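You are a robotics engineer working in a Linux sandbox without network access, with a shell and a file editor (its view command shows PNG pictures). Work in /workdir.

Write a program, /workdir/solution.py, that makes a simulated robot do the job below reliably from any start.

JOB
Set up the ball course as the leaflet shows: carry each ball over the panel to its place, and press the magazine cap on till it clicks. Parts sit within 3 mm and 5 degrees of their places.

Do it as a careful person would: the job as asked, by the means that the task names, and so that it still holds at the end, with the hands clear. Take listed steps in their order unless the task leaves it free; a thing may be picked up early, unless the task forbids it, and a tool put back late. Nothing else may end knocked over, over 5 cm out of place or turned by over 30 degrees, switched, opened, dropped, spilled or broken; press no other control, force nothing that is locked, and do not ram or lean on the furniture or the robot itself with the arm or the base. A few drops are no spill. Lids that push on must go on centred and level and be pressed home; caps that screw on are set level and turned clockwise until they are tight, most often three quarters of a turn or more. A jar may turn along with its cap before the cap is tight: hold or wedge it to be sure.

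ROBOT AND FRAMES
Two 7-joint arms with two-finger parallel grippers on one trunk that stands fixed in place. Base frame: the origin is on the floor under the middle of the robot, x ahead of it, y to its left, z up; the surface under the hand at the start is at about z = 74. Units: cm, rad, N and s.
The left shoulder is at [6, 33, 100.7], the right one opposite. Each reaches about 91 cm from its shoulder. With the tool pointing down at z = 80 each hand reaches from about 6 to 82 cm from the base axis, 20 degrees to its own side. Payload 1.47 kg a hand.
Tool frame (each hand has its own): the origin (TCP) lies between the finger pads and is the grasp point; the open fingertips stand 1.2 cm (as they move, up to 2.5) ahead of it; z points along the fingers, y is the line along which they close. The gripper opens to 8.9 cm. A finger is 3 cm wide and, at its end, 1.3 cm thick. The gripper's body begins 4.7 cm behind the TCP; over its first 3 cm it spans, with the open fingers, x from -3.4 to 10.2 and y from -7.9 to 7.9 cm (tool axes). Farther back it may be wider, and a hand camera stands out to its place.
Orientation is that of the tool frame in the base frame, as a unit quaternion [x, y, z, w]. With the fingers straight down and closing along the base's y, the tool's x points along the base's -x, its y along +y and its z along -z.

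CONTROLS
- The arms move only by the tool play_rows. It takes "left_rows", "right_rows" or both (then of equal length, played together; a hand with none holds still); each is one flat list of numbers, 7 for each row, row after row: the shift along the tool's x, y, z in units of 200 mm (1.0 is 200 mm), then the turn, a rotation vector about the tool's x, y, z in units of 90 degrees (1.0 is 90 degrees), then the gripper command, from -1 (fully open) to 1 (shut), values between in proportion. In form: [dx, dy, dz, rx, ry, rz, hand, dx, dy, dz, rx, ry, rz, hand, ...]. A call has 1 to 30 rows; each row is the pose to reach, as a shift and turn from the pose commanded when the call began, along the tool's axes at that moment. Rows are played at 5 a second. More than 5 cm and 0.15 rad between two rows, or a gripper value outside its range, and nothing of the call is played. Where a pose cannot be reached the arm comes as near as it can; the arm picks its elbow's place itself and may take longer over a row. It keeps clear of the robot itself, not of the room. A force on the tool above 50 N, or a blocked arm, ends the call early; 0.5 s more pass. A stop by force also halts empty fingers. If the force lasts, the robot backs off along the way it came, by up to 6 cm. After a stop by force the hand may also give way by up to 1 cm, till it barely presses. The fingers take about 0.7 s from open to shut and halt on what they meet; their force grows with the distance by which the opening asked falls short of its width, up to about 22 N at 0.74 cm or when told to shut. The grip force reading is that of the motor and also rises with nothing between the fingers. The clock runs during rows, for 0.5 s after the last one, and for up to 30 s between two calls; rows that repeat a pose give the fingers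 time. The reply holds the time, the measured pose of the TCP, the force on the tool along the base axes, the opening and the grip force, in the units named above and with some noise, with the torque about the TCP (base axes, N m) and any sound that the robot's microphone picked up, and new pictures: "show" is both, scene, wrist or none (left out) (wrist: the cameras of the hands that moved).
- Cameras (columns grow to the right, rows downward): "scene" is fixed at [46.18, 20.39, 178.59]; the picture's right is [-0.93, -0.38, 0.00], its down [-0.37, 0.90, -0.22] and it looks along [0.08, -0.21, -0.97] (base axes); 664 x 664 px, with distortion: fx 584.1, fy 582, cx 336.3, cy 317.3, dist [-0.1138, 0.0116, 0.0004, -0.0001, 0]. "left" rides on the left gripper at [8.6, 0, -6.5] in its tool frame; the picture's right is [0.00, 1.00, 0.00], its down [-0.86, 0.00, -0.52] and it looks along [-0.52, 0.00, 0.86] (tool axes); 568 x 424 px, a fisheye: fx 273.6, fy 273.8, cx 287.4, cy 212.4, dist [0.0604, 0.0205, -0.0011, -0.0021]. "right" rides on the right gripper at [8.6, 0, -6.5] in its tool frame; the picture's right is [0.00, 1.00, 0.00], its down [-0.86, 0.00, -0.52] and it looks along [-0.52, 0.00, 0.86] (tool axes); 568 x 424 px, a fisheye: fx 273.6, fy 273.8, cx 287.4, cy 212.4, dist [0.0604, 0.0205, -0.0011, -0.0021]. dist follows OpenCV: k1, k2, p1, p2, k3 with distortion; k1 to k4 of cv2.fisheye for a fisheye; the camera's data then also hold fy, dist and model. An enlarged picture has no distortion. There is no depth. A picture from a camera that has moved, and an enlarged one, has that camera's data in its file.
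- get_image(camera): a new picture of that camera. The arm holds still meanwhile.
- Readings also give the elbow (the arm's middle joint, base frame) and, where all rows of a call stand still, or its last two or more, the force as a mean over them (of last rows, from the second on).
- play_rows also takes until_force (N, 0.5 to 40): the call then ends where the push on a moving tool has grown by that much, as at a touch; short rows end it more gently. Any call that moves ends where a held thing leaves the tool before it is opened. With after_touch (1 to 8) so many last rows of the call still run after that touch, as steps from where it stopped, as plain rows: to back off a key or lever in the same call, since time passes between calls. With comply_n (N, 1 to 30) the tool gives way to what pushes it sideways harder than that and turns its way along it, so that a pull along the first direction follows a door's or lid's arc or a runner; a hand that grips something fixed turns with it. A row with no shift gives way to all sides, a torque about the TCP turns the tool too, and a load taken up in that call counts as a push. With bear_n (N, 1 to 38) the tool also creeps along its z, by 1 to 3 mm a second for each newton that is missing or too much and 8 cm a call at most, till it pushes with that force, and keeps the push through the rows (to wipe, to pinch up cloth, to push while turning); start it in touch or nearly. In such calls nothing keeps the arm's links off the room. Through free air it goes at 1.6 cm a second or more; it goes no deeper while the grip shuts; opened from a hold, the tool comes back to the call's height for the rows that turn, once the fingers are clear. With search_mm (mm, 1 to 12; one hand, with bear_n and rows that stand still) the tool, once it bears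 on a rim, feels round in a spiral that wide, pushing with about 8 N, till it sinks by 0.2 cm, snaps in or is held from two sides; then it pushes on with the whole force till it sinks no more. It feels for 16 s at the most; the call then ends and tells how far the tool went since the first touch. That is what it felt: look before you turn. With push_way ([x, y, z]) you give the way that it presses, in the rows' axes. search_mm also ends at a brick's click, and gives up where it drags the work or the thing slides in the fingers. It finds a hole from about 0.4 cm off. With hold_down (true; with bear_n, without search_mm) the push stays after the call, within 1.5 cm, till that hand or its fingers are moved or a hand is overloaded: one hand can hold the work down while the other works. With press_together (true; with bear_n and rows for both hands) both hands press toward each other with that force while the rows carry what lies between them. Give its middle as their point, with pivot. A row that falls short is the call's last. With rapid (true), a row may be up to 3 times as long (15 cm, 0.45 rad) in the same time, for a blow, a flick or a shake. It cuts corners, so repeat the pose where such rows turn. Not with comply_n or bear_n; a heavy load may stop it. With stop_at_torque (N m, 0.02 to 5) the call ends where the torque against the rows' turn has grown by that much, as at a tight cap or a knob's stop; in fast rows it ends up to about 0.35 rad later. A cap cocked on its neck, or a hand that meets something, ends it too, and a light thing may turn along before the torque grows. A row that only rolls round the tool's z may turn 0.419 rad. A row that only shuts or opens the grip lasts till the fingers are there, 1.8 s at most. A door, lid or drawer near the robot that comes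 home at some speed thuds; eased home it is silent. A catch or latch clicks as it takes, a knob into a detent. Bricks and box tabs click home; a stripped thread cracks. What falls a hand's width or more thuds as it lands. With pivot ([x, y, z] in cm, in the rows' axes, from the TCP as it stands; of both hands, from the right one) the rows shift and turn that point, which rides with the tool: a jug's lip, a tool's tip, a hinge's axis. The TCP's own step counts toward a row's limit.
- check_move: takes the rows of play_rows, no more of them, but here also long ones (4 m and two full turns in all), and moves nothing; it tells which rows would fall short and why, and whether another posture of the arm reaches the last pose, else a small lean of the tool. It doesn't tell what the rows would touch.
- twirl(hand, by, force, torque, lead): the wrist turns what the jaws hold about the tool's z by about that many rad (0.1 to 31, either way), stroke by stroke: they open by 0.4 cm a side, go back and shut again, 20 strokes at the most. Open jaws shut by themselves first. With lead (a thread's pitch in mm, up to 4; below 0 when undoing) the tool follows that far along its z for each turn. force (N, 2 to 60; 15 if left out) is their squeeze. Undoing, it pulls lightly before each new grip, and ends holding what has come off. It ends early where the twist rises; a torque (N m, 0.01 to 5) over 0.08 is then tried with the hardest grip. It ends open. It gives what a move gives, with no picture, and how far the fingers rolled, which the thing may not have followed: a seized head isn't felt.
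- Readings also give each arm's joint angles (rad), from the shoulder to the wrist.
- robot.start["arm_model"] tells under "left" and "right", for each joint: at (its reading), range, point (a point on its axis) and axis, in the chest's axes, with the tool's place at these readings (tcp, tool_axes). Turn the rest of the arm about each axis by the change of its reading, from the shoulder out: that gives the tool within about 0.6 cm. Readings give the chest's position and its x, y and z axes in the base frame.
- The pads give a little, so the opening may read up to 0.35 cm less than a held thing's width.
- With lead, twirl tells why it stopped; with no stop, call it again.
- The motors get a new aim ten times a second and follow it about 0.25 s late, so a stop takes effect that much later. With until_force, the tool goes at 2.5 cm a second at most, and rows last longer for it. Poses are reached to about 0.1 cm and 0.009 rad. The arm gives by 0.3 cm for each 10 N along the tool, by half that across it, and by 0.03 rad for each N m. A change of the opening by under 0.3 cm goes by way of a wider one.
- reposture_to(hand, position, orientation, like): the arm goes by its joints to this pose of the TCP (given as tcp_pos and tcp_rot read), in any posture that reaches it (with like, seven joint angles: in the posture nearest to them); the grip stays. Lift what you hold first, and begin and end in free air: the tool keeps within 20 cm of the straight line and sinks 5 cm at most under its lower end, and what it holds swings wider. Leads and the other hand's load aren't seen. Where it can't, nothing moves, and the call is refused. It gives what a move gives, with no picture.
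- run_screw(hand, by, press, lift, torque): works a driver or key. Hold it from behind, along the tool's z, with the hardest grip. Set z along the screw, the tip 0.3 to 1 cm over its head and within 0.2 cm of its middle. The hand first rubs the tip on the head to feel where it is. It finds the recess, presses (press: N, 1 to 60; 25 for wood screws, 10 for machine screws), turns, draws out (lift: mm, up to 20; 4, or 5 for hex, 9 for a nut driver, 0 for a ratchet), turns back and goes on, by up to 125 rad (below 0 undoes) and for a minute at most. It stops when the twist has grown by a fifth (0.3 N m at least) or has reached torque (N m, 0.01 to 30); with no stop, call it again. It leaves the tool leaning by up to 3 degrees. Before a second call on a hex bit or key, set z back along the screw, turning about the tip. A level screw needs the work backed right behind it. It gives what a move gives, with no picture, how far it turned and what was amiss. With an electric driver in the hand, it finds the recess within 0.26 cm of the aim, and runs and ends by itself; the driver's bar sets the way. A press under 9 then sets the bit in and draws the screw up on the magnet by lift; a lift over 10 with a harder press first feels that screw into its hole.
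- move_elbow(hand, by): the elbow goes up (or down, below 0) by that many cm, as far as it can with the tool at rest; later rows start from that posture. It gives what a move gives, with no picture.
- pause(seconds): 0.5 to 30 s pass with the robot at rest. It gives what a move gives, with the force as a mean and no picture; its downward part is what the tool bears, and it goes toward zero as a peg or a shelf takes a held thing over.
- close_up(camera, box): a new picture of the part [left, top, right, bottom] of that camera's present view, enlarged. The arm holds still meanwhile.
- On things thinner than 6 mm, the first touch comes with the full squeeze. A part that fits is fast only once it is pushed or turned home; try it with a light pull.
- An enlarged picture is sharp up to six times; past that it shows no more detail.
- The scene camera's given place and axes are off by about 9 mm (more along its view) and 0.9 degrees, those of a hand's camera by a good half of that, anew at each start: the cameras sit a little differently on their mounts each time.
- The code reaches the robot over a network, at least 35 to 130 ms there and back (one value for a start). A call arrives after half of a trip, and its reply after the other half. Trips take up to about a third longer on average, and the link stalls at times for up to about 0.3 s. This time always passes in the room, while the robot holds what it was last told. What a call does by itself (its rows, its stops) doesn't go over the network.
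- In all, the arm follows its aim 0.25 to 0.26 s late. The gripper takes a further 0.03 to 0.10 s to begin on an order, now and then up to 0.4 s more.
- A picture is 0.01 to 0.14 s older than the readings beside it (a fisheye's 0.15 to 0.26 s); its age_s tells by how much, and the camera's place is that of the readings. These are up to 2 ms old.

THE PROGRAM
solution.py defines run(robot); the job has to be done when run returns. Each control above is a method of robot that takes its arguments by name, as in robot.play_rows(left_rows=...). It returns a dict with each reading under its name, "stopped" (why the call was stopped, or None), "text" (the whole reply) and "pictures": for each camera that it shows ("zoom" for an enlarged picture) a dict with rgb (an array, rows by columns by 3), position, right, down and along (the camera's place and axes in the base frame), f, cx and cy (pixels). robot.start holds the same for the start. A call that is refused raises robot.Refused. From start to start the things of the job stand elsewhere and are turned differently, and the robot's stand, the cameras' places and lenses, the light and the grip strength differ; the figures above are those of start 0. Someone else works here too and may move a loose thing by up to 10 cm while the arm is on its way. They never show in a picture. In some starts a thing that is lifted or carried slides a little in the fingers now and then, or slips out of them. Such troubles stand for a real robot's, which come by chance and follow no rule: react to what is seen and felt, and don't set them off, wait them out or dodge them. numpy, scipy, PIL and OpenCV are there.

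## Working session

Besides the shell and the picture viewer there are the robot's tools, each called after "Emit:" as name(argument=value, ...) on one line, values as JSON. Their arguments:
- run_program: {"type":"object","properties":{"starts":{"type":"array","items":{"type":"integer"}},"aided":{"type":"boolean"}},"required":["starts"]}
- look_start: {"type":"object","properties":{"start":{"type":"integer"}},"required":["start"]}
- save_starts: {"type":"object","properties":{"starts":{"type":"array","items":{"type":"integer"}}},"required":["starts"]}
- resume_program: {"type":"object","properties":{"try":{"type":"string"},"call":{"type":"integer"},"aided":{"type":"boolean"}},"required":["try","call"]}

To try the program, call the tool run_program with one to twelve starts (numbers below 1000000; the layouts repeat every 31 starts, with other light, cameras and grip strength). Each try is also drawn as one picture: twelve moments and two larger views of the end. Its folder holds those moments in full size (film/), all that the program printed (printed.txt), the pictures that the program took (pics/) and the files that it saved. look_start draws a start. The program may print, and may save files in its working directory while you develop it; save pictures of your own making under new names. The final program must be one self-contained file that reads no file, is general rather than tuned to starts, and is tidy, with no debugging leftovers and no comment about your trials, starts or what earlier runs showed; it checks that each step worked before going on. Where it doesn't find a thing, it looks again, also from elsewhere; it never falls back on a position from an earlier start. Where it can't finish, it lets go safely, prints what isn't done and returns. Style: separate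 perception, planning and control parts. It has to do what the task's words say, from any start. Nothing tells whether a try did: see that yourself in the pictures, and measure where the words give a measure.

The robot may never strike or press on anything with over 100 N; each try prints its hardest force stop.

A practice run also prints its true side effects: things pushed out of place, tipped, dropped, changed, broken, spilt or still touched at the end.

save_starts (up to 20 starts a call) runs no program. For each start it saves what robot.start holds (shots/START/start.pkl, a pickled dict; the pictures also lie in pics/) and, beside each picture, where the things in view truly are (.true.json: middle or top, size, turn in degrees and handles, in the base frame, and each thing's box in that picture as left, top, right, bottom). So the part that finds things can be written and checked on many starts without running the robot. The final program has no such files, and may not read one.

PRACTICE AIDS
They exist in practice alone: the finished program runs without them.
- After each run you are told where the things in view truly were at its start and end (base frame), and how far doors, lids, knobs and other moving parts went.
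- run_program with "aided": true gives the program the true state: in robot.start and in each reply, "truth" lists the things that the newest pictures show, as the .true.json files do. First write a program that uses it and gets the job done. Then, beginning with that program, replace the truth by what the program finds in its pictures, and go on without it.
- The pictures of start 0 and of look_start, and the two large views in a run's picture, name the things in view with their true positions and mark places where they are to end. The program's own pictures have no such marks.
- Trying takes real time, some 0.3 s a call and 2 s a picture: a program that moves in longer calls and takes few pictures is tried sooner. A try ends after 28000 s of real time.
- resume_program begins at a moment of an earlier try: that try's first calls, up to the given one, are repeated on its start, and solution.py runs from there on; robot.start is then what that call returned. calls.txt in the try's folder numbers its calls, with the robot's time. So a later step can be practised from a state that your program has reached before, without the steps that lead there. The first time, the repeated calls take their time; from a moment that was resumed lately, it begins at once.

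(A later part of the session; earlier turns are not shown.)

Emit:
run_program(starts=[323,324,325,326,327,328,329,330,331,332,333,334])

```text
start 323: the program ran to its end; ended at 450 s after 284 calls; force stops 0; side effects: none; picture: runs/048_start323/film.png
truly, at the start (base frame, cm): magazine tube middle [76.4, 7.8, 80.1], turned 104.0 degrees; tall ball stand middle [55.8, -23.1, 79.4], turned 100.0 degrees; short ball stand middle [58.5, 15.8, 77.4], turned -35.0 degrees; hurdle plate middle [50.1, -0.7, 79.0], turned -84.0 degrees; practice ball middle [77.8, -32.2, 75.9], turned 60.0 degrees; practice ball middle [45.6, -35.7, 75.9], turned 12.0 degrees; practice ball middle [45.9, -27.7, 75.9], turned -110.0 degrees; practice ball middle [63.7, -49.8, 75.9], turned -108.0 degrees; practice ball middle [46.2, -12.0, 75.9], turned -76.0 degrees; magazine cap middle [76.2, 19.8, 74.9], turned 128.0 degrees; parts rack middle [49.4, 6.3, 75.3], turned -84.0 degrees; ball rack middle [61.5, -38.5, 74.5], turned -90.0 degrees
truly, at the end (base frame, cm): magazine tube middle [65.5, 1.5, 83.7], turned 94.0 degrees; tall ball stand middle [69.5, -21.0, 82.8], turned 100.0 degrees; short ball stand middle [61.5, -21.0, 80.8], turned -74.0 degrees; hurdle plate middle [65.6, -10.0, 81.2], turned 180.0 degrees; practice ball middle [65.7, 1.5, 79.5], turned 90.0 degrees; practice ball middle [65.4, 1.5, 83.3], turned 52.0 degrees; practice ball middle [69.5, -21.0, 89.6], turned -27.0 degrees; practice ball middle [61.5, -21.0, 85.6], turned -87.0 degrees; magazine cap middle [65.5, 1.5, 89.9], turned 98.0 degrees
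The ball course is set up.

start 324: the program ran to its end; ended at 498 s after 324 calls; force stops 0; side effects: none; picture: runs/048_start324/film.png
truly, at the start (base frame, cm): magazine tube middle [71.7, 15.5, 80.1], turned -25.0 degrees; tall ball stand middle [51.3, -2.3, 79.4], turned 178.0 degrees; short ball stand middle [53.7, 29.2, 77.4], turned -149.0 degrees; hurdle plate middle [40.9, 9.2, 79.0], turned -93.0 degrees; practice ball middle [47.1, -9.8, 75.9], turned -130.0 degrees; practice ball middle [70.7, 4.4, 75.9], turned 59.0 degrees; practice ball middle [61.5, -37.6, 75.9], turned -29.0 degrees; practice ball middle [40.9, -20.2, 75.9], turned -108.0 degrees; practice ball middle [44.6, -3.1, 75.9], turned -159.0 degrees; magazine cap middle [62.5, 36.5, 74.9], turned -142.0 degrees; parts rack middle [41.2, 16.2, 75.3], turned -93.0 degrees; ball rack middle [56.5, -23.5, 74.5], turned -90.0 degrees
truly, at the end (base frame, cm): magazine tube middle [60.5, 16.5, 83.7], turned -35.0 degrees; tall ball stand middle [64.5, -6.0, 82.8], turned -142.0 degrees; short ball stand middle [56.5, -6.0, 80.8], turned 171.0 degrees; hurdle plate middle [60.6, 5.0, 81.2], turned 0.0 degrees; practice ball middle [60.4, 16.5, 79.5], turned -48.0 degrees; practice ball middle [60.7, 16.6, 83.3], turned 95.0 degrees; practice ball middle [64.5, -6.0, 89.6], turned -107.0 degrees; practice ball middle [56.5, -6.0, 85.6], turned -148.0 degrees; magazine cap middle [60.5, 16.5, 89.9], turned -152.0 degrees
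The ball course is set up.

start 325: the program ran to its end; ended at 462 s after 297 calls; force stops 0; side effects: none; picture: runs/048_start325/film.png
truly, at the start (base frame, cm): magazine tube middle [79.5, 5.1, 80.1], turned 67.0 degrees; tall ball stand middle [50.3, 43.4, 79.4], turned -131.0 degrees; short ball stand middle [43.7, 20.9, 75.5], turned 53.0 degrees; hurdle plate middle [52.5, 4.8, 79.0], turned -81.0 degrees; practice ball middle [46.0, -26.4, 75.9], turned 153.0 degrees; practice ball middle [55.5, -12.1, 75.9], turned -22.0 degrees; practice ball middle [78.0, -11.2, 75.9], turned 150.0 degrees; practice ball middle [46.9, -16.6, 75.9], turned -73.0 degrees; practice ball middle [47.6, -5.8, 75.9], turned -168.0 degrees; magazine cap middle [60.8, 31.5, 74.9], turned 40.0 degrees; parts rack middle [51.4, 11.7, 75.3], turned -81.0 degrees; ball rack middle [61.5, -23.5, 74.5], turned -90.0 degrees
truly, at the end (base frame, cm): magazine tube middle [65.5, 16.6, 83.7], turned 67.0 degrees; tall ball stand middle [69.5, -6.0, 82.8], turned -171.0 degrees; short ball stand middle [61.5, -6.0, 80.8], turned -102.0 degrees; hurdle plate middle [65.5, 5.0, 81.2], turned 0.0 degrees; practice ball middle [65.5, 16.4, 83.3], turned -64.0 degrees; practice ball middle [69.5, -6.0, 89.6], turned -62.0 degrees; practice ball middle [61.5, -6.0, 85.6], turned -158.0 degrees; magazine cap middle [65.5, 16.6, 89.9], turned 20.0 degrees
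The ball course is set up.

start 326: the program ran to its end; ended at 493 s after 286 calls; force stops 0; side effects: none; picture: runs/048_start326/film.png
truly, at the start (base frame, cm): magazine tube middle [41.6, 34.1, 80.1], turned -174.0 degrees; tall ball stand middle [53.0, 30.7, 79.4], turned 55.0 degrees; short ball stand middle [69.7, 9.8, 77.4], turned 79.0 degrees; hurdle plate middle [37.6, 4.8, 79.0], turned -101.0 degrees; practice ball middle [44.3, -16.4, 75.9], turned 54.0 degrees; practice ball middle [46.1, -31.1, 76.4], turned -89.0 degrees; practice ball middle [70.8, -4.4, 75.9], turned 171.0 degrees; practice ball middle [37.0, -6.2, 75.9], turned 92.0 degrees; practice ball middle [69.3, -11.8, 75.9], turned -171.0 degrees; magazine cap middle [49.5, 22.3, 74.9], turned 20.0 degrees; parts rack middle [39.0, 11.7, 75.3], turned -101.0 degrees; ball rack middle [55.2, -31.1, 74.5], turned -94.0 degrees
truly, at the end (base frame, cm): magazine tube middle [55.5, 11.5, 83.7], turned 167.0 degrees; tall ball stand middle [59.5, -11.0, 82.8], turned 15.0 degrees; short ball stand middle [51.5, -11.0, 80.8], turned 50.0 degrees; hurdle plate middle [55.6, 0.0, 81.2], turned 180.0 degrees; practice ball middle [55.7, 11.6, 79.5], turned 84.0 degrees; practice ball middle [55.4, 11.4, 83.3], turned -56.0 degrees; practice ball middle [59.5, -11.0, 89.6], turned 53.0 degrees; practice ball middle [51.5, -11.0, 85.6], turned -160.0 degrees; magazine cap middle [55.5, 11.5, 89.9], turned 90.0 degrees
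The ball course is set up.

start 327: the program ran to its end; ended at 469 s after 317 calls; force stops 0; side effects: none; picture: runs/048_start327/film.png
truly, at the start (base frame, cm): magazine tube middle [60.5, 38.9, 80.1], turned -169.0 degrees; tall ball stand middle [38.2, 33.6, 79.4], turned -175.0 degrees; short ball stand middle [56.5, 24.1, 77.4], turned -146.0 degrees; hurdle plate middle [26.3, 18.5, 79.0], turned -100.0 degrees; practice ball middle [42.5, -4.6, 75.9], turned -117.0 degrees; practice ball middle [32.6, 1.5, 75.9], turned -95.0 degrees; practice ball middle [56.0, 3.7, 75.9], turned 96.0 degrees; practice ball middle [38.9, -24.6, 75.9], turned -141.0 degrees; practice ball middle [29.4, -27.6, 75.9], turned -98.0 degrees; magazine cap middle [49.3, 46.2, 74.9], turned -49.0 degrees; ball rack middle [41.5, -13.5, 74.5], turned -90.0 degrees; parts rack middle [27.5, 25.4, 75.3], turned -100.0 degrees
truly, at the end (base frame, cm): magazine tube middle [45.5, 26.5, 83.7], turned 170.0 degrees; tall ball stand middle [49.5, 4.0, 82.8], turned 145.0 degrees; short ball stand middle [41.5, 4.0, 80.8], turned -177.0 degrees; hurdle plate middle [45.6, 15.0, 81.2], turned 180.0 degrees; practice ball middle [45.4, 26.6, 79.5], turned -39.0 degrees; practice ball middle [45.6, 26.4, 83.3], turned -78.0 degrees; practice ball middle [49.5, 4.0, 89.6], turned -171.0 degrees; practice ball middle [41.5, 4.0, 85.6], turned -78.0 degrees; magazine cap middle [45.5, 26.5, 89.9], turned -89.0 degrees; parts rack middle [27.5, 25.4, 75.3], turned -100.0 degrees; ring binder middle [67.5, -42.0, 89.9], turned -90.0 degrees
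The ball course is set up.

start 328: the program ran to its end; ended at 451 s after 295 calls; force stops 0; side effects: none; picture: runs/048_start328/film.png
truly, at the start (base frame, cm): magazine tube middle [72.8, -9.1, 80.1], turned 53.0 degrees; tall ball stand middle [69.7, 0.7, 79.4], turned 144.0 degrees; short ball stand middle [37.9, 10.3, 77.4], turned 165.0 degrees; hurdle plate middle [45.4, -10.7, 79.0], turned -91.0 degrees; practice ball middle [48.0, -22.7, 75.9], turned 61.0 degrees; practice ball middle [40.3, -23.9, 75.9], turned 81.0 degrees; practice ball middle [73.7, -21.9, 75.9], turned 82.0 degrees; practice ball middle [58.4, -51.6, 75.9], turned -47.0 degrees; practice ball middle [40.5, -41.0, 75.9], turned 47.0 degrees; magazine cap middle [62.6, 17.6, 74.9], turned 140.0 degrees; parts rack middle [45.6, -3.7, 75.3], turned -91.0 degrees; ball rack middle [56.5, -38.5, 74.5], turned -90.0 degrees
truly, at the end (base frame, cm): magazine tube middle [60.5, 1.6, 83.7], turned 64.0 degrees; tall ball stand middle [64.5, -21.0, 82.8], turned 134.0 degrees; short ball stand middle [56.5, -21.0, 80.8], turned 125.0 degrees; hurdle plate middle [60.5, -10.0, 81.2], turned -180.0 degrees; practice ball middle [60.5, 1.7, 79.5], turned 81.0 degrees; practice ball middle [60.5, 1.4, 83.3], turned 130.0 degrees; practice ball middle [60.4, 1.7, 87.1], turned 105.0 degrees; practice ball middle [64.5, -21.0, 89.6], turned -27.0 degrees; practice ball middle [56.5, -21.0, 85.6], turned 77.0 degrees; magazine cap middle [60.5, 1.6, 89.9], turned 130.0 degrees
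The ball course is set up.

start 329: the program ran to its end; ended at 460 s after 296 calls; force stops 0; side effects: none; picture: runs/048_start329/film.png
truly, at the start (base frame, cm): magazine tube middle [64.3, 31.0, 80.1], turned -156.0 degrees; tall ball stand middle [65.1, 18.3, 79.4], turned -97.0 degrees; short ball stand middle [33.8, 8.8, 77.4], turned 177.0 degrees; hurdle plate middle [42.0, 14.5, 79.0], turned -104.0 degrees; practice ball middle [42.4, -10.7, 75.9], turned 159.0 degrees; practice ball middle [34.3, -18.8, 75.9], turned 130.0 degrees; practice ball middle [59.4, -37.6, 75.9], turned -160.0 degrees; practice ball middle [45.6, -37.3, 75.9], turned -81.0 degrees; practice ball middle [66.2, 1.6, 75.9], turned -151.0 degrees; magazine cap middle [48.8, 43.1, 74.9], turned 117.0 degrees; parts rack middle [43.7, 21.3, 75.3], turned -104.0 degrees; ball rack middle [51.5, -23.5, 74.5], turned -90.0 degrees
truly, at the end (base frame, cm): magazine tube middle [55.5, 16.6, 83.7], turned -179.0 degrees; tall ball stand middle [59.5, -6.0, 82.8], turned -127.0 degrees; short ball stand middle [51.5, -6.0, 80.8], turned 176.0 degrees; hurdle plate middle [55.6, 5.0, 81.2], turned -180.0 degrees; practice ball middle [55.6, 16.4, 79.5], turned 155.0 degrees; practice ball middle [59.5, -6.0, 89.6], turned -51.0 degrees; practice ball middle [51.5, -6.0, 85.6], turned -171.0 degrees; magazine cap middle [55.5, 16.6, 89.9], turned 73.0 degrees
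The ball course is set up.

start 330: the program ran to its end; ended at 497 s after 302 calls; force stops 0; side effects: none; picture: runs/048_start330/film.png
truly, at the start (base frame, cm): magazine tube middle [65.8, 27.9, 80.1], turned 149.0 degrees; tall ball stand middle [33.1, 22.1, 79.4], turned -32.0 degrees; short ball stand middle [48.9, 32.6, 77.4], turned 152.0 degrees; hurdle plate middle [41.4, 8.1, 79.0], turned -89.0 degrees; practice ball middle [36.3, -32.8, 75.9], turned -60.0 degrees; practice ball middle [38.0, -8.4, 75.9], turned 128.0 degrees; practice ball middle [66.5, -22.6, 75.9], turned 87.0 degrees; practice ball middle [66.1, -15.9, 75.9], turned -46.0 degrees; practice ball middle [45.1, -16.0, 75.9], turned 147.0 degrees; magazine cap middle [69.1, 8.8, 74.9], turned 164.0 degrees; parts rack middle [41.3, 15.1, 75.3], turned -89.0 degrees; ball rack middle [51.5, -28.5, 74.5], turned -90.0 degrees
truly, at the end (base frame, cm): magazine tube middle [55.5, 11.5, 83.7], turned 128.0 degrees; tall ball stand middle [59.5, -11.0, 82.8], turned -72.0 degrees; short ball stand middle [51.5, -11.0, 80.8], turned -13.0 degrees; hurdle plate middle [55.6, 0.0, 81.2], turned 180.0 degrees; practice ball middle [55.7, 11.4, 79.5], turned -21.0 degrees; practice ball middle [55.4, 11.6, 83.3], turned 131.0 degrees; practice ball middle [59.5, -11.0, 89.6], turned -16.0 degrees; practice ball middle [51.5, -11.0, 85.6], turned 155.0 degrees; magazine cap middle [55.5, 11.5, 89.9], turned 153.0 degrees
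The ball course is set up.

start 331: the program ran to its end; ended at 536 s after 233 calls; force stops 0; side effects: none; picture: runs/048_start331/film.png
truly, at the start (base frame, cm): magazine tube middle [84.1, 34.8, 80.1], turned 38.0 degrees; tall ball stand middle [69.6, 20.2, 79.4], turned -21.0 degrees; short ball stand middle [74.5, 28.1, 77.4], turned -86.0 degrees; hurdle plate middle [42.7, 9.8, 79.0], turned -85.0 degrees; practice ball middle [54.7, -35.7, 75.9], turned -129.0 degrees; practice ball middle [70.5, -12.6, 75.9], turned -124.0 degrees; practice ball middle [50.2, -5.3, 75.9], turned -57.0 degrees; practice ball middle [74.3, -27.6, 75.9], turned 132.0 degrees; practice ball middle [41.5, -15.6, 75.9], turned -144.0 degrees; magazine cap middle [58.5, 30.0, 74.9], turned 89.0 degrees; parts rack middle [42.1, 16.7, 75.3], turned -85.0 degrees; ball rack middle [56.5, -23.5, 74.5], turned -90.0 degrees
truly, at the end (base frame, cm): magazine tube middle [60.5, 16.6, 83.7], turned 18.0 degrees; tall ball stand middle [69.6, 20.2, 79.4], turned -21.0 degrees; short ball stand middle [74.5, 28.1, 77.4], turned -86.0 degrees; hurdle plate middle [60.6, 5.0, 81.2], turned 0.0 degrees; practice ball middle [54.7, -35.7, 75.9], turned -129.0 degrees; practice ball middle [70.5, -12.6, 75.9], turned -124.0 degrees; practice ball middle [50.2, -5.3, 75.9], turned -57.0 degrees; practice ball middle [74.3, -27.6, 75.9], turned 132.0 degrees; practice ball middle [41.5, -15.6, 75.9], turned -144.0 degrees; magazine cap middle [58.5, 30.0, 74.9], turned 89.0 degrees
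Setback: the tube does not show at its place.
Setback: the tube was not found.
Setback: the tube was not found.
Setback: the tube was not found.
Setback: the tube was not found.
Setback: the tube was not found.
Setback: the tube was not found.
Setback: the tube was not found.
Not in place: tube, black ball, white ball, red ball, cap, short stand, tall stand, orange ball, green ball

start 332: the program ran to its end; ended at 577 s after 318 calls; force stops 0; side effects: none; picture: runs/048_start332/film.png
truly, at the start (base frame, cm): magazine tube middle [62.0, 22.5, 80.1], turned 61.0 degrees; tall ball stand middle [47.3, 39.2, 79.4], turned 13.0 degrees; short ball stand middle [63.9, 13.4, 77.4], turned -23.0 degrees; hurdle plate middle [35.7, 10.2, 79.0], turned -100.0 degrees; practice ball middle [60.4, -6.3, 75.9], turned 99.0 degrees; practice ball middle [39.8, -0.4, 75.9], turned -167.0 degrees; practice ball middle [31.6, -6.0, 75.9], turned 148.0 degrees; practice ball middle [53.9, -39.9, 75.9], turned -135.0 degrees; practice ball middle [31.5, -13.3, 75.9], turned 116.0 degrees; magazine cap middle [62.3, 3.5, 74.9], turned 147.0 degrees; parts rack middle [37.0, 17.1, 75.3], turned -100.0 degrees; ball rack middle [46.5, -23.5, 74.5], turned -90.0 degrees; leaflet middle [80.4, 14.5, 87.3], turned -89.0 degrees
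truly, at the end (base frame, cm): magazine tube middle [50.5, 16.5, 83.7], turned 51.0 degrees; tall ball stand middle [54.5, -5.9, 82.8], turned -37.0 degrees; short ball stand middle [46.5, -6.0, 80.8], turned -33.0 degrees; hurdle plate middle [50.6, 5.0, 81.2], turned 180.0 degrees; practice ball middle [50.4, 16.5, 79.5], turned 70.0 degrees; practice ball middle [50.5, 16.6, 83.3], turned 162.0 degrees; practice ball middle [54.5, -5.9, 89.6], turned -95.0 degrees; practice ball middle [46.5, -6.0, 85.6], turned 106.0 degrees; magazine cap middle [50.5, 16.5, 89.9], turned 117.0 degrees
The ball course is set up.

start 333: the program ran to its end; ended at 471 s after 299 calls; force stops 0; side effects: none; picture: runs/048_start333/film.png
truly, at the start (base frame, cm): magazine tube middle [54.2, 46.9, 80.1], turned 17.0 degrees; tall ball stand middle [74.0, 28.3, 79.4], turned -46.0 degrees; short ball stand middle [44.3, 41.3, 77.4], turned 93.0 degrees; hurdle plate middle [46.9, 16.8, 79.0], turned -90.0 degrees; practice ball middle [69.8, -29.1, 75.9], turned -165.0 degrees; practice ball middle [48.6, 5.0, 75.9], turned -137.0 degrees; practice ball middle [50.9, -33.2, 75.9], turned 100.0 degrees; practice ball middle [46.3, -16.4, 75.9], turned 115.0 degrees; practice ball middle [55.4, 7.2, 75.9], turned -161.0 degrees; magazine cap middle [63.0, 40.1, 74.9], turned -136.0 degrees; parts rack middle [46.9, 23.8, 75.3], turned -90.0 degrees; ball rack middle [61.5, -18.5, 74.5], turned -90.0 degrees
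truly, at the end (base frame, cm): magazine tube middle [65.5, 21.5, 83.7], turned -12.0 degrees; tall ball stand middle [69.5, -1.0, 82.8], turned -86.0 degrees; short ball stand middle [61.5, -1.0, 80.8], turned 50.0 degrees; hurdle plate middle [65.6, 10.0, 81.2], turned 0.0 degrees; practice ball middle [65.5, 21.3, 79.5], turned 86.0 degrees; practice ball middle [65.5, 21.6, 83.3], turned -136.0 degrees; practice ball middle [69.5, -1.0, 89.6], turned 125.0 degrees; practice ball middle [61.5, -1.0, 85.6], turned 169.0 degrees; magazine cap middle [65.5, 21.5, 89.9], turned -175.0 degrees
The ball course is set up.

start 334: the program ran to its end; ended at 469 s after 291 calls; force stops 0; side effects: none; picture: runs/048_start334/film.png
truly, at the start (base frame, cm): magazine tube middle [64.8, 24.2, 80.1], turned 140.0 degrees; tall ball stand middle [46.1, 6.1, 79.4], turned -87.0 degrees; short ball stand middle [64.7, 0.8, 77.4], turned 40.0 degrees; hurdle plate middle [36.0, 4.6, 79.0], turned -90.0 degrees; practice ball middle [67.6, -6.8, 75.9], turned 173.0 degrees; practice ball middle [40.0, -39.0, 75.9], turned -32.0 degrees; practice ball middle [35.5, -10.0, 75.9], turned -66.0 degrees; practice ball middle [34.4, -21.9, 75.9], turned 156.0 degrees; practice ball middle [49.4, -44.1, 75.9], turned -55.0 degrees; magazine cap middle [44.2, 17.3, 74.9], turned -162.0 degrees; parts rack middle [36.0, 11.6, 75.3], turned -90.0 degrees; ball rack middle [51.5, -28.5, 74.5], turned -90.0 degrees
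truly, at the end (base frame, cm): magazine tube middle [55.4, 11.5, 83.7], turned 130.0 degrees; tall ball stand middle [59.5, -11.0, 82.8], turned -137.0 degrees; short ball stand middle [51.5, -11.0, 80.8], turned -9.0 degrees; hurdle plate middle [55.6, 0.1, 81.2], turned -180.0 degrees; practice ball middle [55.4, 11.4, 79.5], turned -126.0 degrees; practice ball middle [55.5, 11.7, 83.3], turned -27.0 degrees; practice ball middle [59.5, -11.0, 89.6], turned 145.0 degrees; practice ball middle [51.5, -11.0, 85.6], turned -15.0 degrees; magazine cap middle [55.4, 11.5, 89.9], turned -171.0 degrees
The ball course is set up.
```

```bash
cd /workdir && ls && md5sum solution.py solution_v2_final.py && wc -l src/*.py && ls runs/048_start331 runs/048_start331/pics | head -80 && cat runs/048_start331/printed.txt
```

```text
build.sh
dev
pics
runs
shots
solution.py
solution_v1_final.py
solution_v2_final.py
src
src_v1
src_v2
src_v3
start0
v
a12e5d507e96c5e131bcfa4f8b39abd1  solution.py
a12e5d507e96c5e131bcfa4f8b39abd1  solution_v2_final.py
   240 src/a_head.py
   282 src/b_things.py
   297 src/c_views.py
   242 src/d_find.py
    83 src/e_kin.py
   417 src/f_plan.py
   138 src/g_control.py
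   552 src/h_job.py
  2251 total
runs/048_start331:
calls.txt
film
film.png
pics
printed.txt
solution.py

runs/048_start331/pics:
000_left.json
000_left.png
000_right.json
000_right.png
000_scene.json
000_scene.png
005_left.json
005_left.png
006_right.json
006_right.png
008_left.json
008_left.png
009_right.json
009_right.png
012_right.json
012_right.png
013_zoom.json
013_zoom.png
015_right.json
015_right.png
016_zoom.json
016_zoom.png
019_left.json
019_left.png
020_zoom.json
020_zoom.png
022_left.json
022_left.png
023_zoom.json
023_zoom.png
026_scene.json
026_scene.png
033_left.json
033_left.png
035_zoom.json
035_zoom.png
040_zoom.json
040_zoom.png
045_zoom.json
045_zoom.png
046_zoom.json
046_zoom.png
055_zoom.json
055_zoom.png
056_zoom.json
056_zoom.png
060_zoom.json
060_zoom.png
061_zoom.json
061_zoom.png
069_left.json
069_left.png
072_zoom.json
072_zoom.png
078_zoom.json
078_zoom.png
083_zoom.json
083_zoom.png
084_zoom.json
084_zoom.png
091_zoom.json
091_zoom.png
092_zoom.json
092_zoom.png
096_zoom.json
096_zoom.png
097_zoom.json
097_zoom.png
103_left.json
103_left.png
104_right.json
Setback: the tube does not show at its place.
Setback: the tube was not found.
Setback: the tube was not found.
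Setback: the tube was not found.
Setback: the tube was not found.
Setback: the tube was not found.
Setback: the tube was not found.
Setback: the tube was not found.
Not in place: tube, black ball, white ball, red ball, cap, short stand, tall stand, orange ball, green ball
```

```bash
cd /workdir && cat src/d_find.py
```

```text
# The hue, its width and the least saturation of each strong colour.
HUES = {"red": (2, 14, 0.5), "orange": (27, 11, 0.55), "yellow": (53, 15, 0.35), "green": (136, 30, 0.4),
        "azure": (203, 12, 0.2), "blue": (224, 11, 0.38)}
COLOURS = (*HUES, "black", "white", "grey", "beige")


def colour_fits(image, table_colour):
    """For each of the colours, a map of how well each pixel fits it when judged against the table."""
    hue, saturation, value = cv2.split(cv2.cvtColor(image / np.float32(table_colour), cv2.COLOR_RGB2HSV))
    bright = min(1.2, 240 / table_colour.max())
    lit, neutral = ramp(value, 0.2, 0.35), 1 - ramp(saturation, 0.15, 0.3)
    hues = [(1 - ramp(abs(wrap(hue - middle)), 0.6 * width, 1.2 * width)) * ramp(saturation, 0.6 * least, 1.2 * least)
            for middle, width, least in HUES.values()]
    black = 1 - ramp(value, 0.3, 0.45)
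    white = ramp(value, 0.22 + 0.7 * bright, bright + 0.03)
    grey = ramp(value, 0.3, 0.45) * (1 - ramp(value, 0.8, 0.95))
    beige = (1 - ramp(abs(hue - 42), 15, 30)) * ramp(saturation, 0.04, 0.1)
    beige *= ramp(value, 0.4, 0.55) * (1 - ramp(value, 1.0, 1.1))
    return [*(fits * lit for fits in hues), black, white * neutral, grey * neutral, beige * neutral]


def colour_maps(view, panel):
    """For each pixel of the view: how well it fits each colour, and lastly whether it shows the room."""
    if "colours" not in view.cache:
        points = panel(grid(np.arange(-20, 21, 1.5), np.arange(-45, 41, 1.5), [0]))
        points = points[PANEL.solids.placed(panel).distance(points) > 2]
        points = points[view.sees(points)]
        if len(points) > 250 or view.camera.table_colour is None:
            view.camera.table_colour = np.median(view.sample(view.smooth, view.project(points)[None])[0], axis=0)
        room = view.room_mask()
        maps = [*colour_fits(view.smooth, view.camera.table_colour), room]
        view.cache["colours"] = (255 * np.stack(maps, -1) * room[..., None]).astype(np.uint8)
    return view.cache["colours"]


def colours_at(views, panel, points):
    """The mean fit of each colour at the points, over the views that show them."""
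    total = np.zeros((*points.shape[:-1], len(COLOURS) + 1), np.float32)
    for view in views:
        u, v = np.moveaxis(np.clip(view.project(points).round(), 0, view.size - 1).astype(int), -1, 0)
        total += colour_maps(view, panel)[v, u]
    return total[..., :-1] / np.maximum(total[..., -1:], 255 * min(2, len(views)))


class Sighting(NamedTuple):
    """A fitted pose, with the share of the thing's edges that show there and how well its colours agree."""
    pose: Pose
    edges: float
    colours: float

    @property
    def score(self):
        return self.edges * max(self.colours, 0.1) ** 0.5

    @property
    def plausible(self):
        """Good enough where the thing is expected."""
        return self.edges > 0.45 or self.edges > 0.25 and self.colours > 0.6

    @property
    def sure(self):
        """Good enough where it is not."""
        enough = (0.5, 0.25), (0.4, 0.5), (0.25, 0.7)
        return any(self.edges > edges and self.colours > colours for edges, colours in enough)


class Table:
    """Where everything was last seen. A thing in a hand, or one that is lost, has no entry."""

    def __init__(self, panel, poses=()):
        self.panel, self.poses = panel, {PANEL: panel, **dict(poses)}

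    def solids(self, without=()):
        return join(thing.solids.placed(pose) for thing, pose in self.poses.items() if thing not in without)

    def with_thing(self, thing, pose):
        return Table(self.panel, {**self.poses, thing: pose})

    def levels(self, point):
        """The heights at which a part may rest there: several near a rack's edge, or if a rack is not known."""
        levels = [0.0]
        for carrier in (PANEL, PARTS_RACK, BALL_RACK):
            half = carrier.BASE.half[0]
            outside = (abs(self.poses[carrier].inverse()(point)) - half)[:2].max() if carrier in self.poses else 0.0
            if outside < -1.0:
                return [2 * half[2]]
            if outside < 1.0:
                levels.append(2 * half[2])
        return levels

    def crowded(self, thing, pose, room=-0.1):
        """Tells whether the thing would stick so deep in another one that its middle has less than that room."""
        return self.solids(without=[thing]).distance(pose(thing.solids.centre)).min() < room

    def shows(self, thing, view):
        """Tells whether enough of the thing's edges would be in the view to miss it there."""
        pose = self.poses[thing]
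        edges = visible_edges(thing, pose, view, self.solids(without=[thing, TUBE]))[0]
        return len(edges.point) > 0.6 * len(thing.outline(pose.inverse()(view.pose.p)).point)

    def examine(self, thing, guesses, views, slack, spread=ON_LEVEL, axes=(X, Y), reaches=None):
        """Fits the thing near the best of some poses, and tells how well its edges and colours show there."""
        blockers = self.solids(without=[thing, TUBE])
        trials = [slide_to_edges(thing, pose, views, blockers, slack, axes) for pose in guesses]
        reaches = reaches or (thing.reaches if all(view.plain for view in views) else (0.15, 0.12, 0.1, 0.08))
        pose, edges = fit(thing, max(trials, key=lambda trial: trial[0])[1], views, spread, reaches, blockers)
        colours = sum(weight * colours_at(views, self.panel, pose(points))[:, COLOURS.index(colour)].mean()
                      for colour, weight, points in thing.marks)
        return Sighting(pose, float(edges), float(colours))

    def examine_held(self, thing, grip, views):
        """Like examine, for a thing between the fingers of the first view's hand.

        It may have slid along the pads and swung about their middle. That hand sees the plate edge-on, which
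        tells too little about its distance to let the fit roam.
        """
        tool, pads = views[0].tool, Pose(tip_reach(views[0].opening) / 2 * Z)
        play = 0.1 if thing is PLATE and len(views) == 1 else 0.5
        spread = Spread((play, 0.05, play), (0.4, 4, 0.4), tool.R)
        kept = self.examine(thing, [tool @ grip], views, 0, spread)
        swings = (0,) if isinstance(thing, Ball) else (0, -3, 3, -6, 6, -10, 10, -14, 14, -19, 19, -25, 25)
        guesses = [tool @ pads @ Pose(R=turn(Y, swing)) @ pads.inverse() @ grip for swing in swings]
        slid = self.examine(thing, guesses, views, 1.3, spread, tool.R.T[::2])
        if max(kept.edges, slid.edges) < 0.65:
            farther = [guess.shifted(way * tool.axis) for guess in guesses for way in (-2.4, 2.4)]
            slid_far = self.examine(thing, farther, views, 1.3, spread, tool.R.T[::2])
            slid = slid_far if slid_far.edges > slid.edges else slid
        return slid if slid.edges > max(kept.edges + 0.1, 0.4) else kept

    def colour_of(self, view, points):
        """Tells black and red from a ball that is neither."""
        fits = dict(zip(COLOURS, colours_at([view], self.panel, points).mean(0)))
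        return "red" if fits["red"] > 0.4 else "black" if fits["black"] > 0.5 else "white"


def is_lying(thing, pose):
    return not isinstance(thing, Ball) and abs(pose.axis[2]) < 0.7


def is_reversed(cap, view):
    """Tells whether a close view shows the cap's hollow where its pose would have its top, or the other way round."""
    top_expected = cap.inverse()(view.pose.p)[2] > CAP.middle[2]
    rim = match_edges(CapRim(), cap @ CAP.upside_down if top_expected else cap, view, 0.08)
    return len(rim.point) > 0.4 * rim.sought if top_expected else len(rim.point) < 0.1 * rim.sought


def propped(thing, pose):
    """Poses like this one, but with a side or an end of the thing resting on something."""
    lying = is_lying(thing, pose)
    if thing is PLATE:
        hinges = [turn(Z, yaw) @ pose.R[:, 0] for yaw in range(0, 180, 45 if lying else 180)]
    else:
        hinges = [unit(np.cross(pose.axis, Z))] if lying else []
    middle = Pose(pose(thing.middle))
    poses = [middle @ Pose(R=turn(hinge, pitch)) @ middle.inverse() @ pose
             for hinge in hinges for pitch in range(-40, 41, 8)]
    return [p.shifted((lowest(pose, [thing.solids]) - lowest(p, [thing.solids])) * Z) for p in poses]


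class Search:
    """Seeks things in a patch of the table: first by their colours, level by level, then by their edges."""
    STEP = 0.5

    def __init__(self, table, views, middle, half):
        self.table, self.views, self.layers = table, views, {}
        x, y = (m + np.arange(-h, h + 0.01, self.STEP) for m, h in zip(middle, half))
        self.floor = grid(x, y, [TABLE]).reshape(len(x), len(y), 3)
        self.on_panel = self.covered_by(PANEL.BASE.placed(table.panel))

    def covered_by(self, solids):
        return solids.distance(self.floor.reshape(-1, 3) + 0.25 * Z).reshape(self.floor.shape[:2]) < 0

    def open_floor(self):
        """Where a part can lie: in front of the wall, and not in the leaflet or the binder."""
        free = self.floor[..., 0] < 95
        for thing in {LEAFLET, BINDER} & set(self.table.poses):
            free &= ~self.covered_by(box(*np.transpose(thing.solids.bounds())).placed(self.table.poses[thing]))
        return free

    def layer(self, height):
        """The colours that the views show at that height over the patch."""
        level = round(max(height, 0) / self.STEP)
        if level not in self.layers:
            colours = colours_at(self.views, self.table.panel, self.floor + level * self.STEP * Z)
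            self.layers[level] = np.ascontiguousarray(np.moveaxis(colours, -1, 0))
        return self.layers[level]

    def colour_score(self, thing, rest):
        """For each place in the patch, how well the thing's marks agree with the colours if it rests there."""
        total, (rows, columns) = np.zeros(self.floor.shape[:2], np.float32), self.floor.shape[:2]
        for colour, weight, points in thing.marks:
            for x, y, z in rest(points):
                i, j = round(x / self.STEP), round(y / self.STEP)
                source = self.layer(z)[COLOURS.index(colour), max(i, 0):max(rows + i, 0), max(j, 0):max(columns + j, 0)]
                total[max(-i, 0):, max(-j, 0):][:source.shape[0], :source.shape[1]] += weight / len(points) * source
        return total

    def guesses(self, thing, rests):
        """For a few places where the colours speak for the thing, the poses among these rests that suit them best."""
        scores = np.array([self.colour_score(thing, rest) * ~self.on_panel for rest in rests])
        if thing in PARTS and self.on_panel.any():
            scores += [self.colour_score(thing, rest.shifted(Panel.TOP * Z)) * self.on_panel for rest in rests]
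        best, places = scores.max(0) * (self.open_floor() if thing in PARTS else 1), []
        tops = np.argwhere((best >= cv2.dilate(best, np.ones((9, 9)))) & (best > max(0.1, 0.3 * best.max())))
        for i, j in sorted(tops, key=lambda at: -best[tuple(at)])[:30]:
            window = np.s_[max(i - 4, 0):i + 5, max(j - 4, 0):j + 5]
            nearby, floor = scores[(..., *window)].reshape(len(rests), -1), self.floor[window].reshape(-1, 3)
            poses = [rests[k].shifted(floor[nearby[k].argmax()]) for k in np.argsort(-nearby.max(1))[:thing.trials]]
            if thing in PARTS:
                poses = [pose.shifted(level * Z) for pose in poses for level in self.table.levels(pose(thing.middle))]
            if len(places) < 5 and not all(self.table.crowded(thing, pose) for pose in poses):
                places.append(poses)
        return places

    def sight(self, thing, poses):
        """Fits the thing near the best of the poses. With views enough, a part may also lean or sit a little higher."""
        level = self.table.examine(thing, poses, self.views, 2.42 if len(poses) < 6 else 1.54)
        if thing not in PARTS or len(self.views) < 3 or level.edges < 0.15:
            return level
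        guesses = [level.pose, *propped(thing, level.pose)]
        free = self.table.examine(thing, guesses, self.views, 0.66, FREE, reaches=(0.9, 0.6, *thing.reaches))
        rise = lowest(free.pose, [thing.solids]) - lowest(level.pose, [thing.solids])
        best = free if free.edges > 1.2 * level.edges and -0.3 < rise < 1.0 else level
        if thing is PLATE and is_lying(thing, best.pose):
            flipped = self.table.examine(thing, [best.pose @ thing.upside_down], self.views, 0)
            return flipped if flipped.colours > best.colours else best
        return best

    def find(self, thing, hints=(), least_score=0.0):
        """The thing's pose, or None where it does not show well enough. Hints are poses to try first."""
        best = None
        seeds = (poses for rests in thing.rests for poses in self.guesses(thing, rests))
        for poses in itertools.chain(([hint] for hint in hints), seeds):
            sighting = self.sight(thing, poses)
            impossible = isinstance(thing, Ball) and self.table.crowded(thing, sighting.pose, 0.7)
            if sighting.sure and not impossible and (best is None or sighting.score > best.score):
                best = sighting
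            if best and best.edges > 0.6 and best.colours > 0.35:
                break
        return best.pose if best and best.score > least_score else None
```

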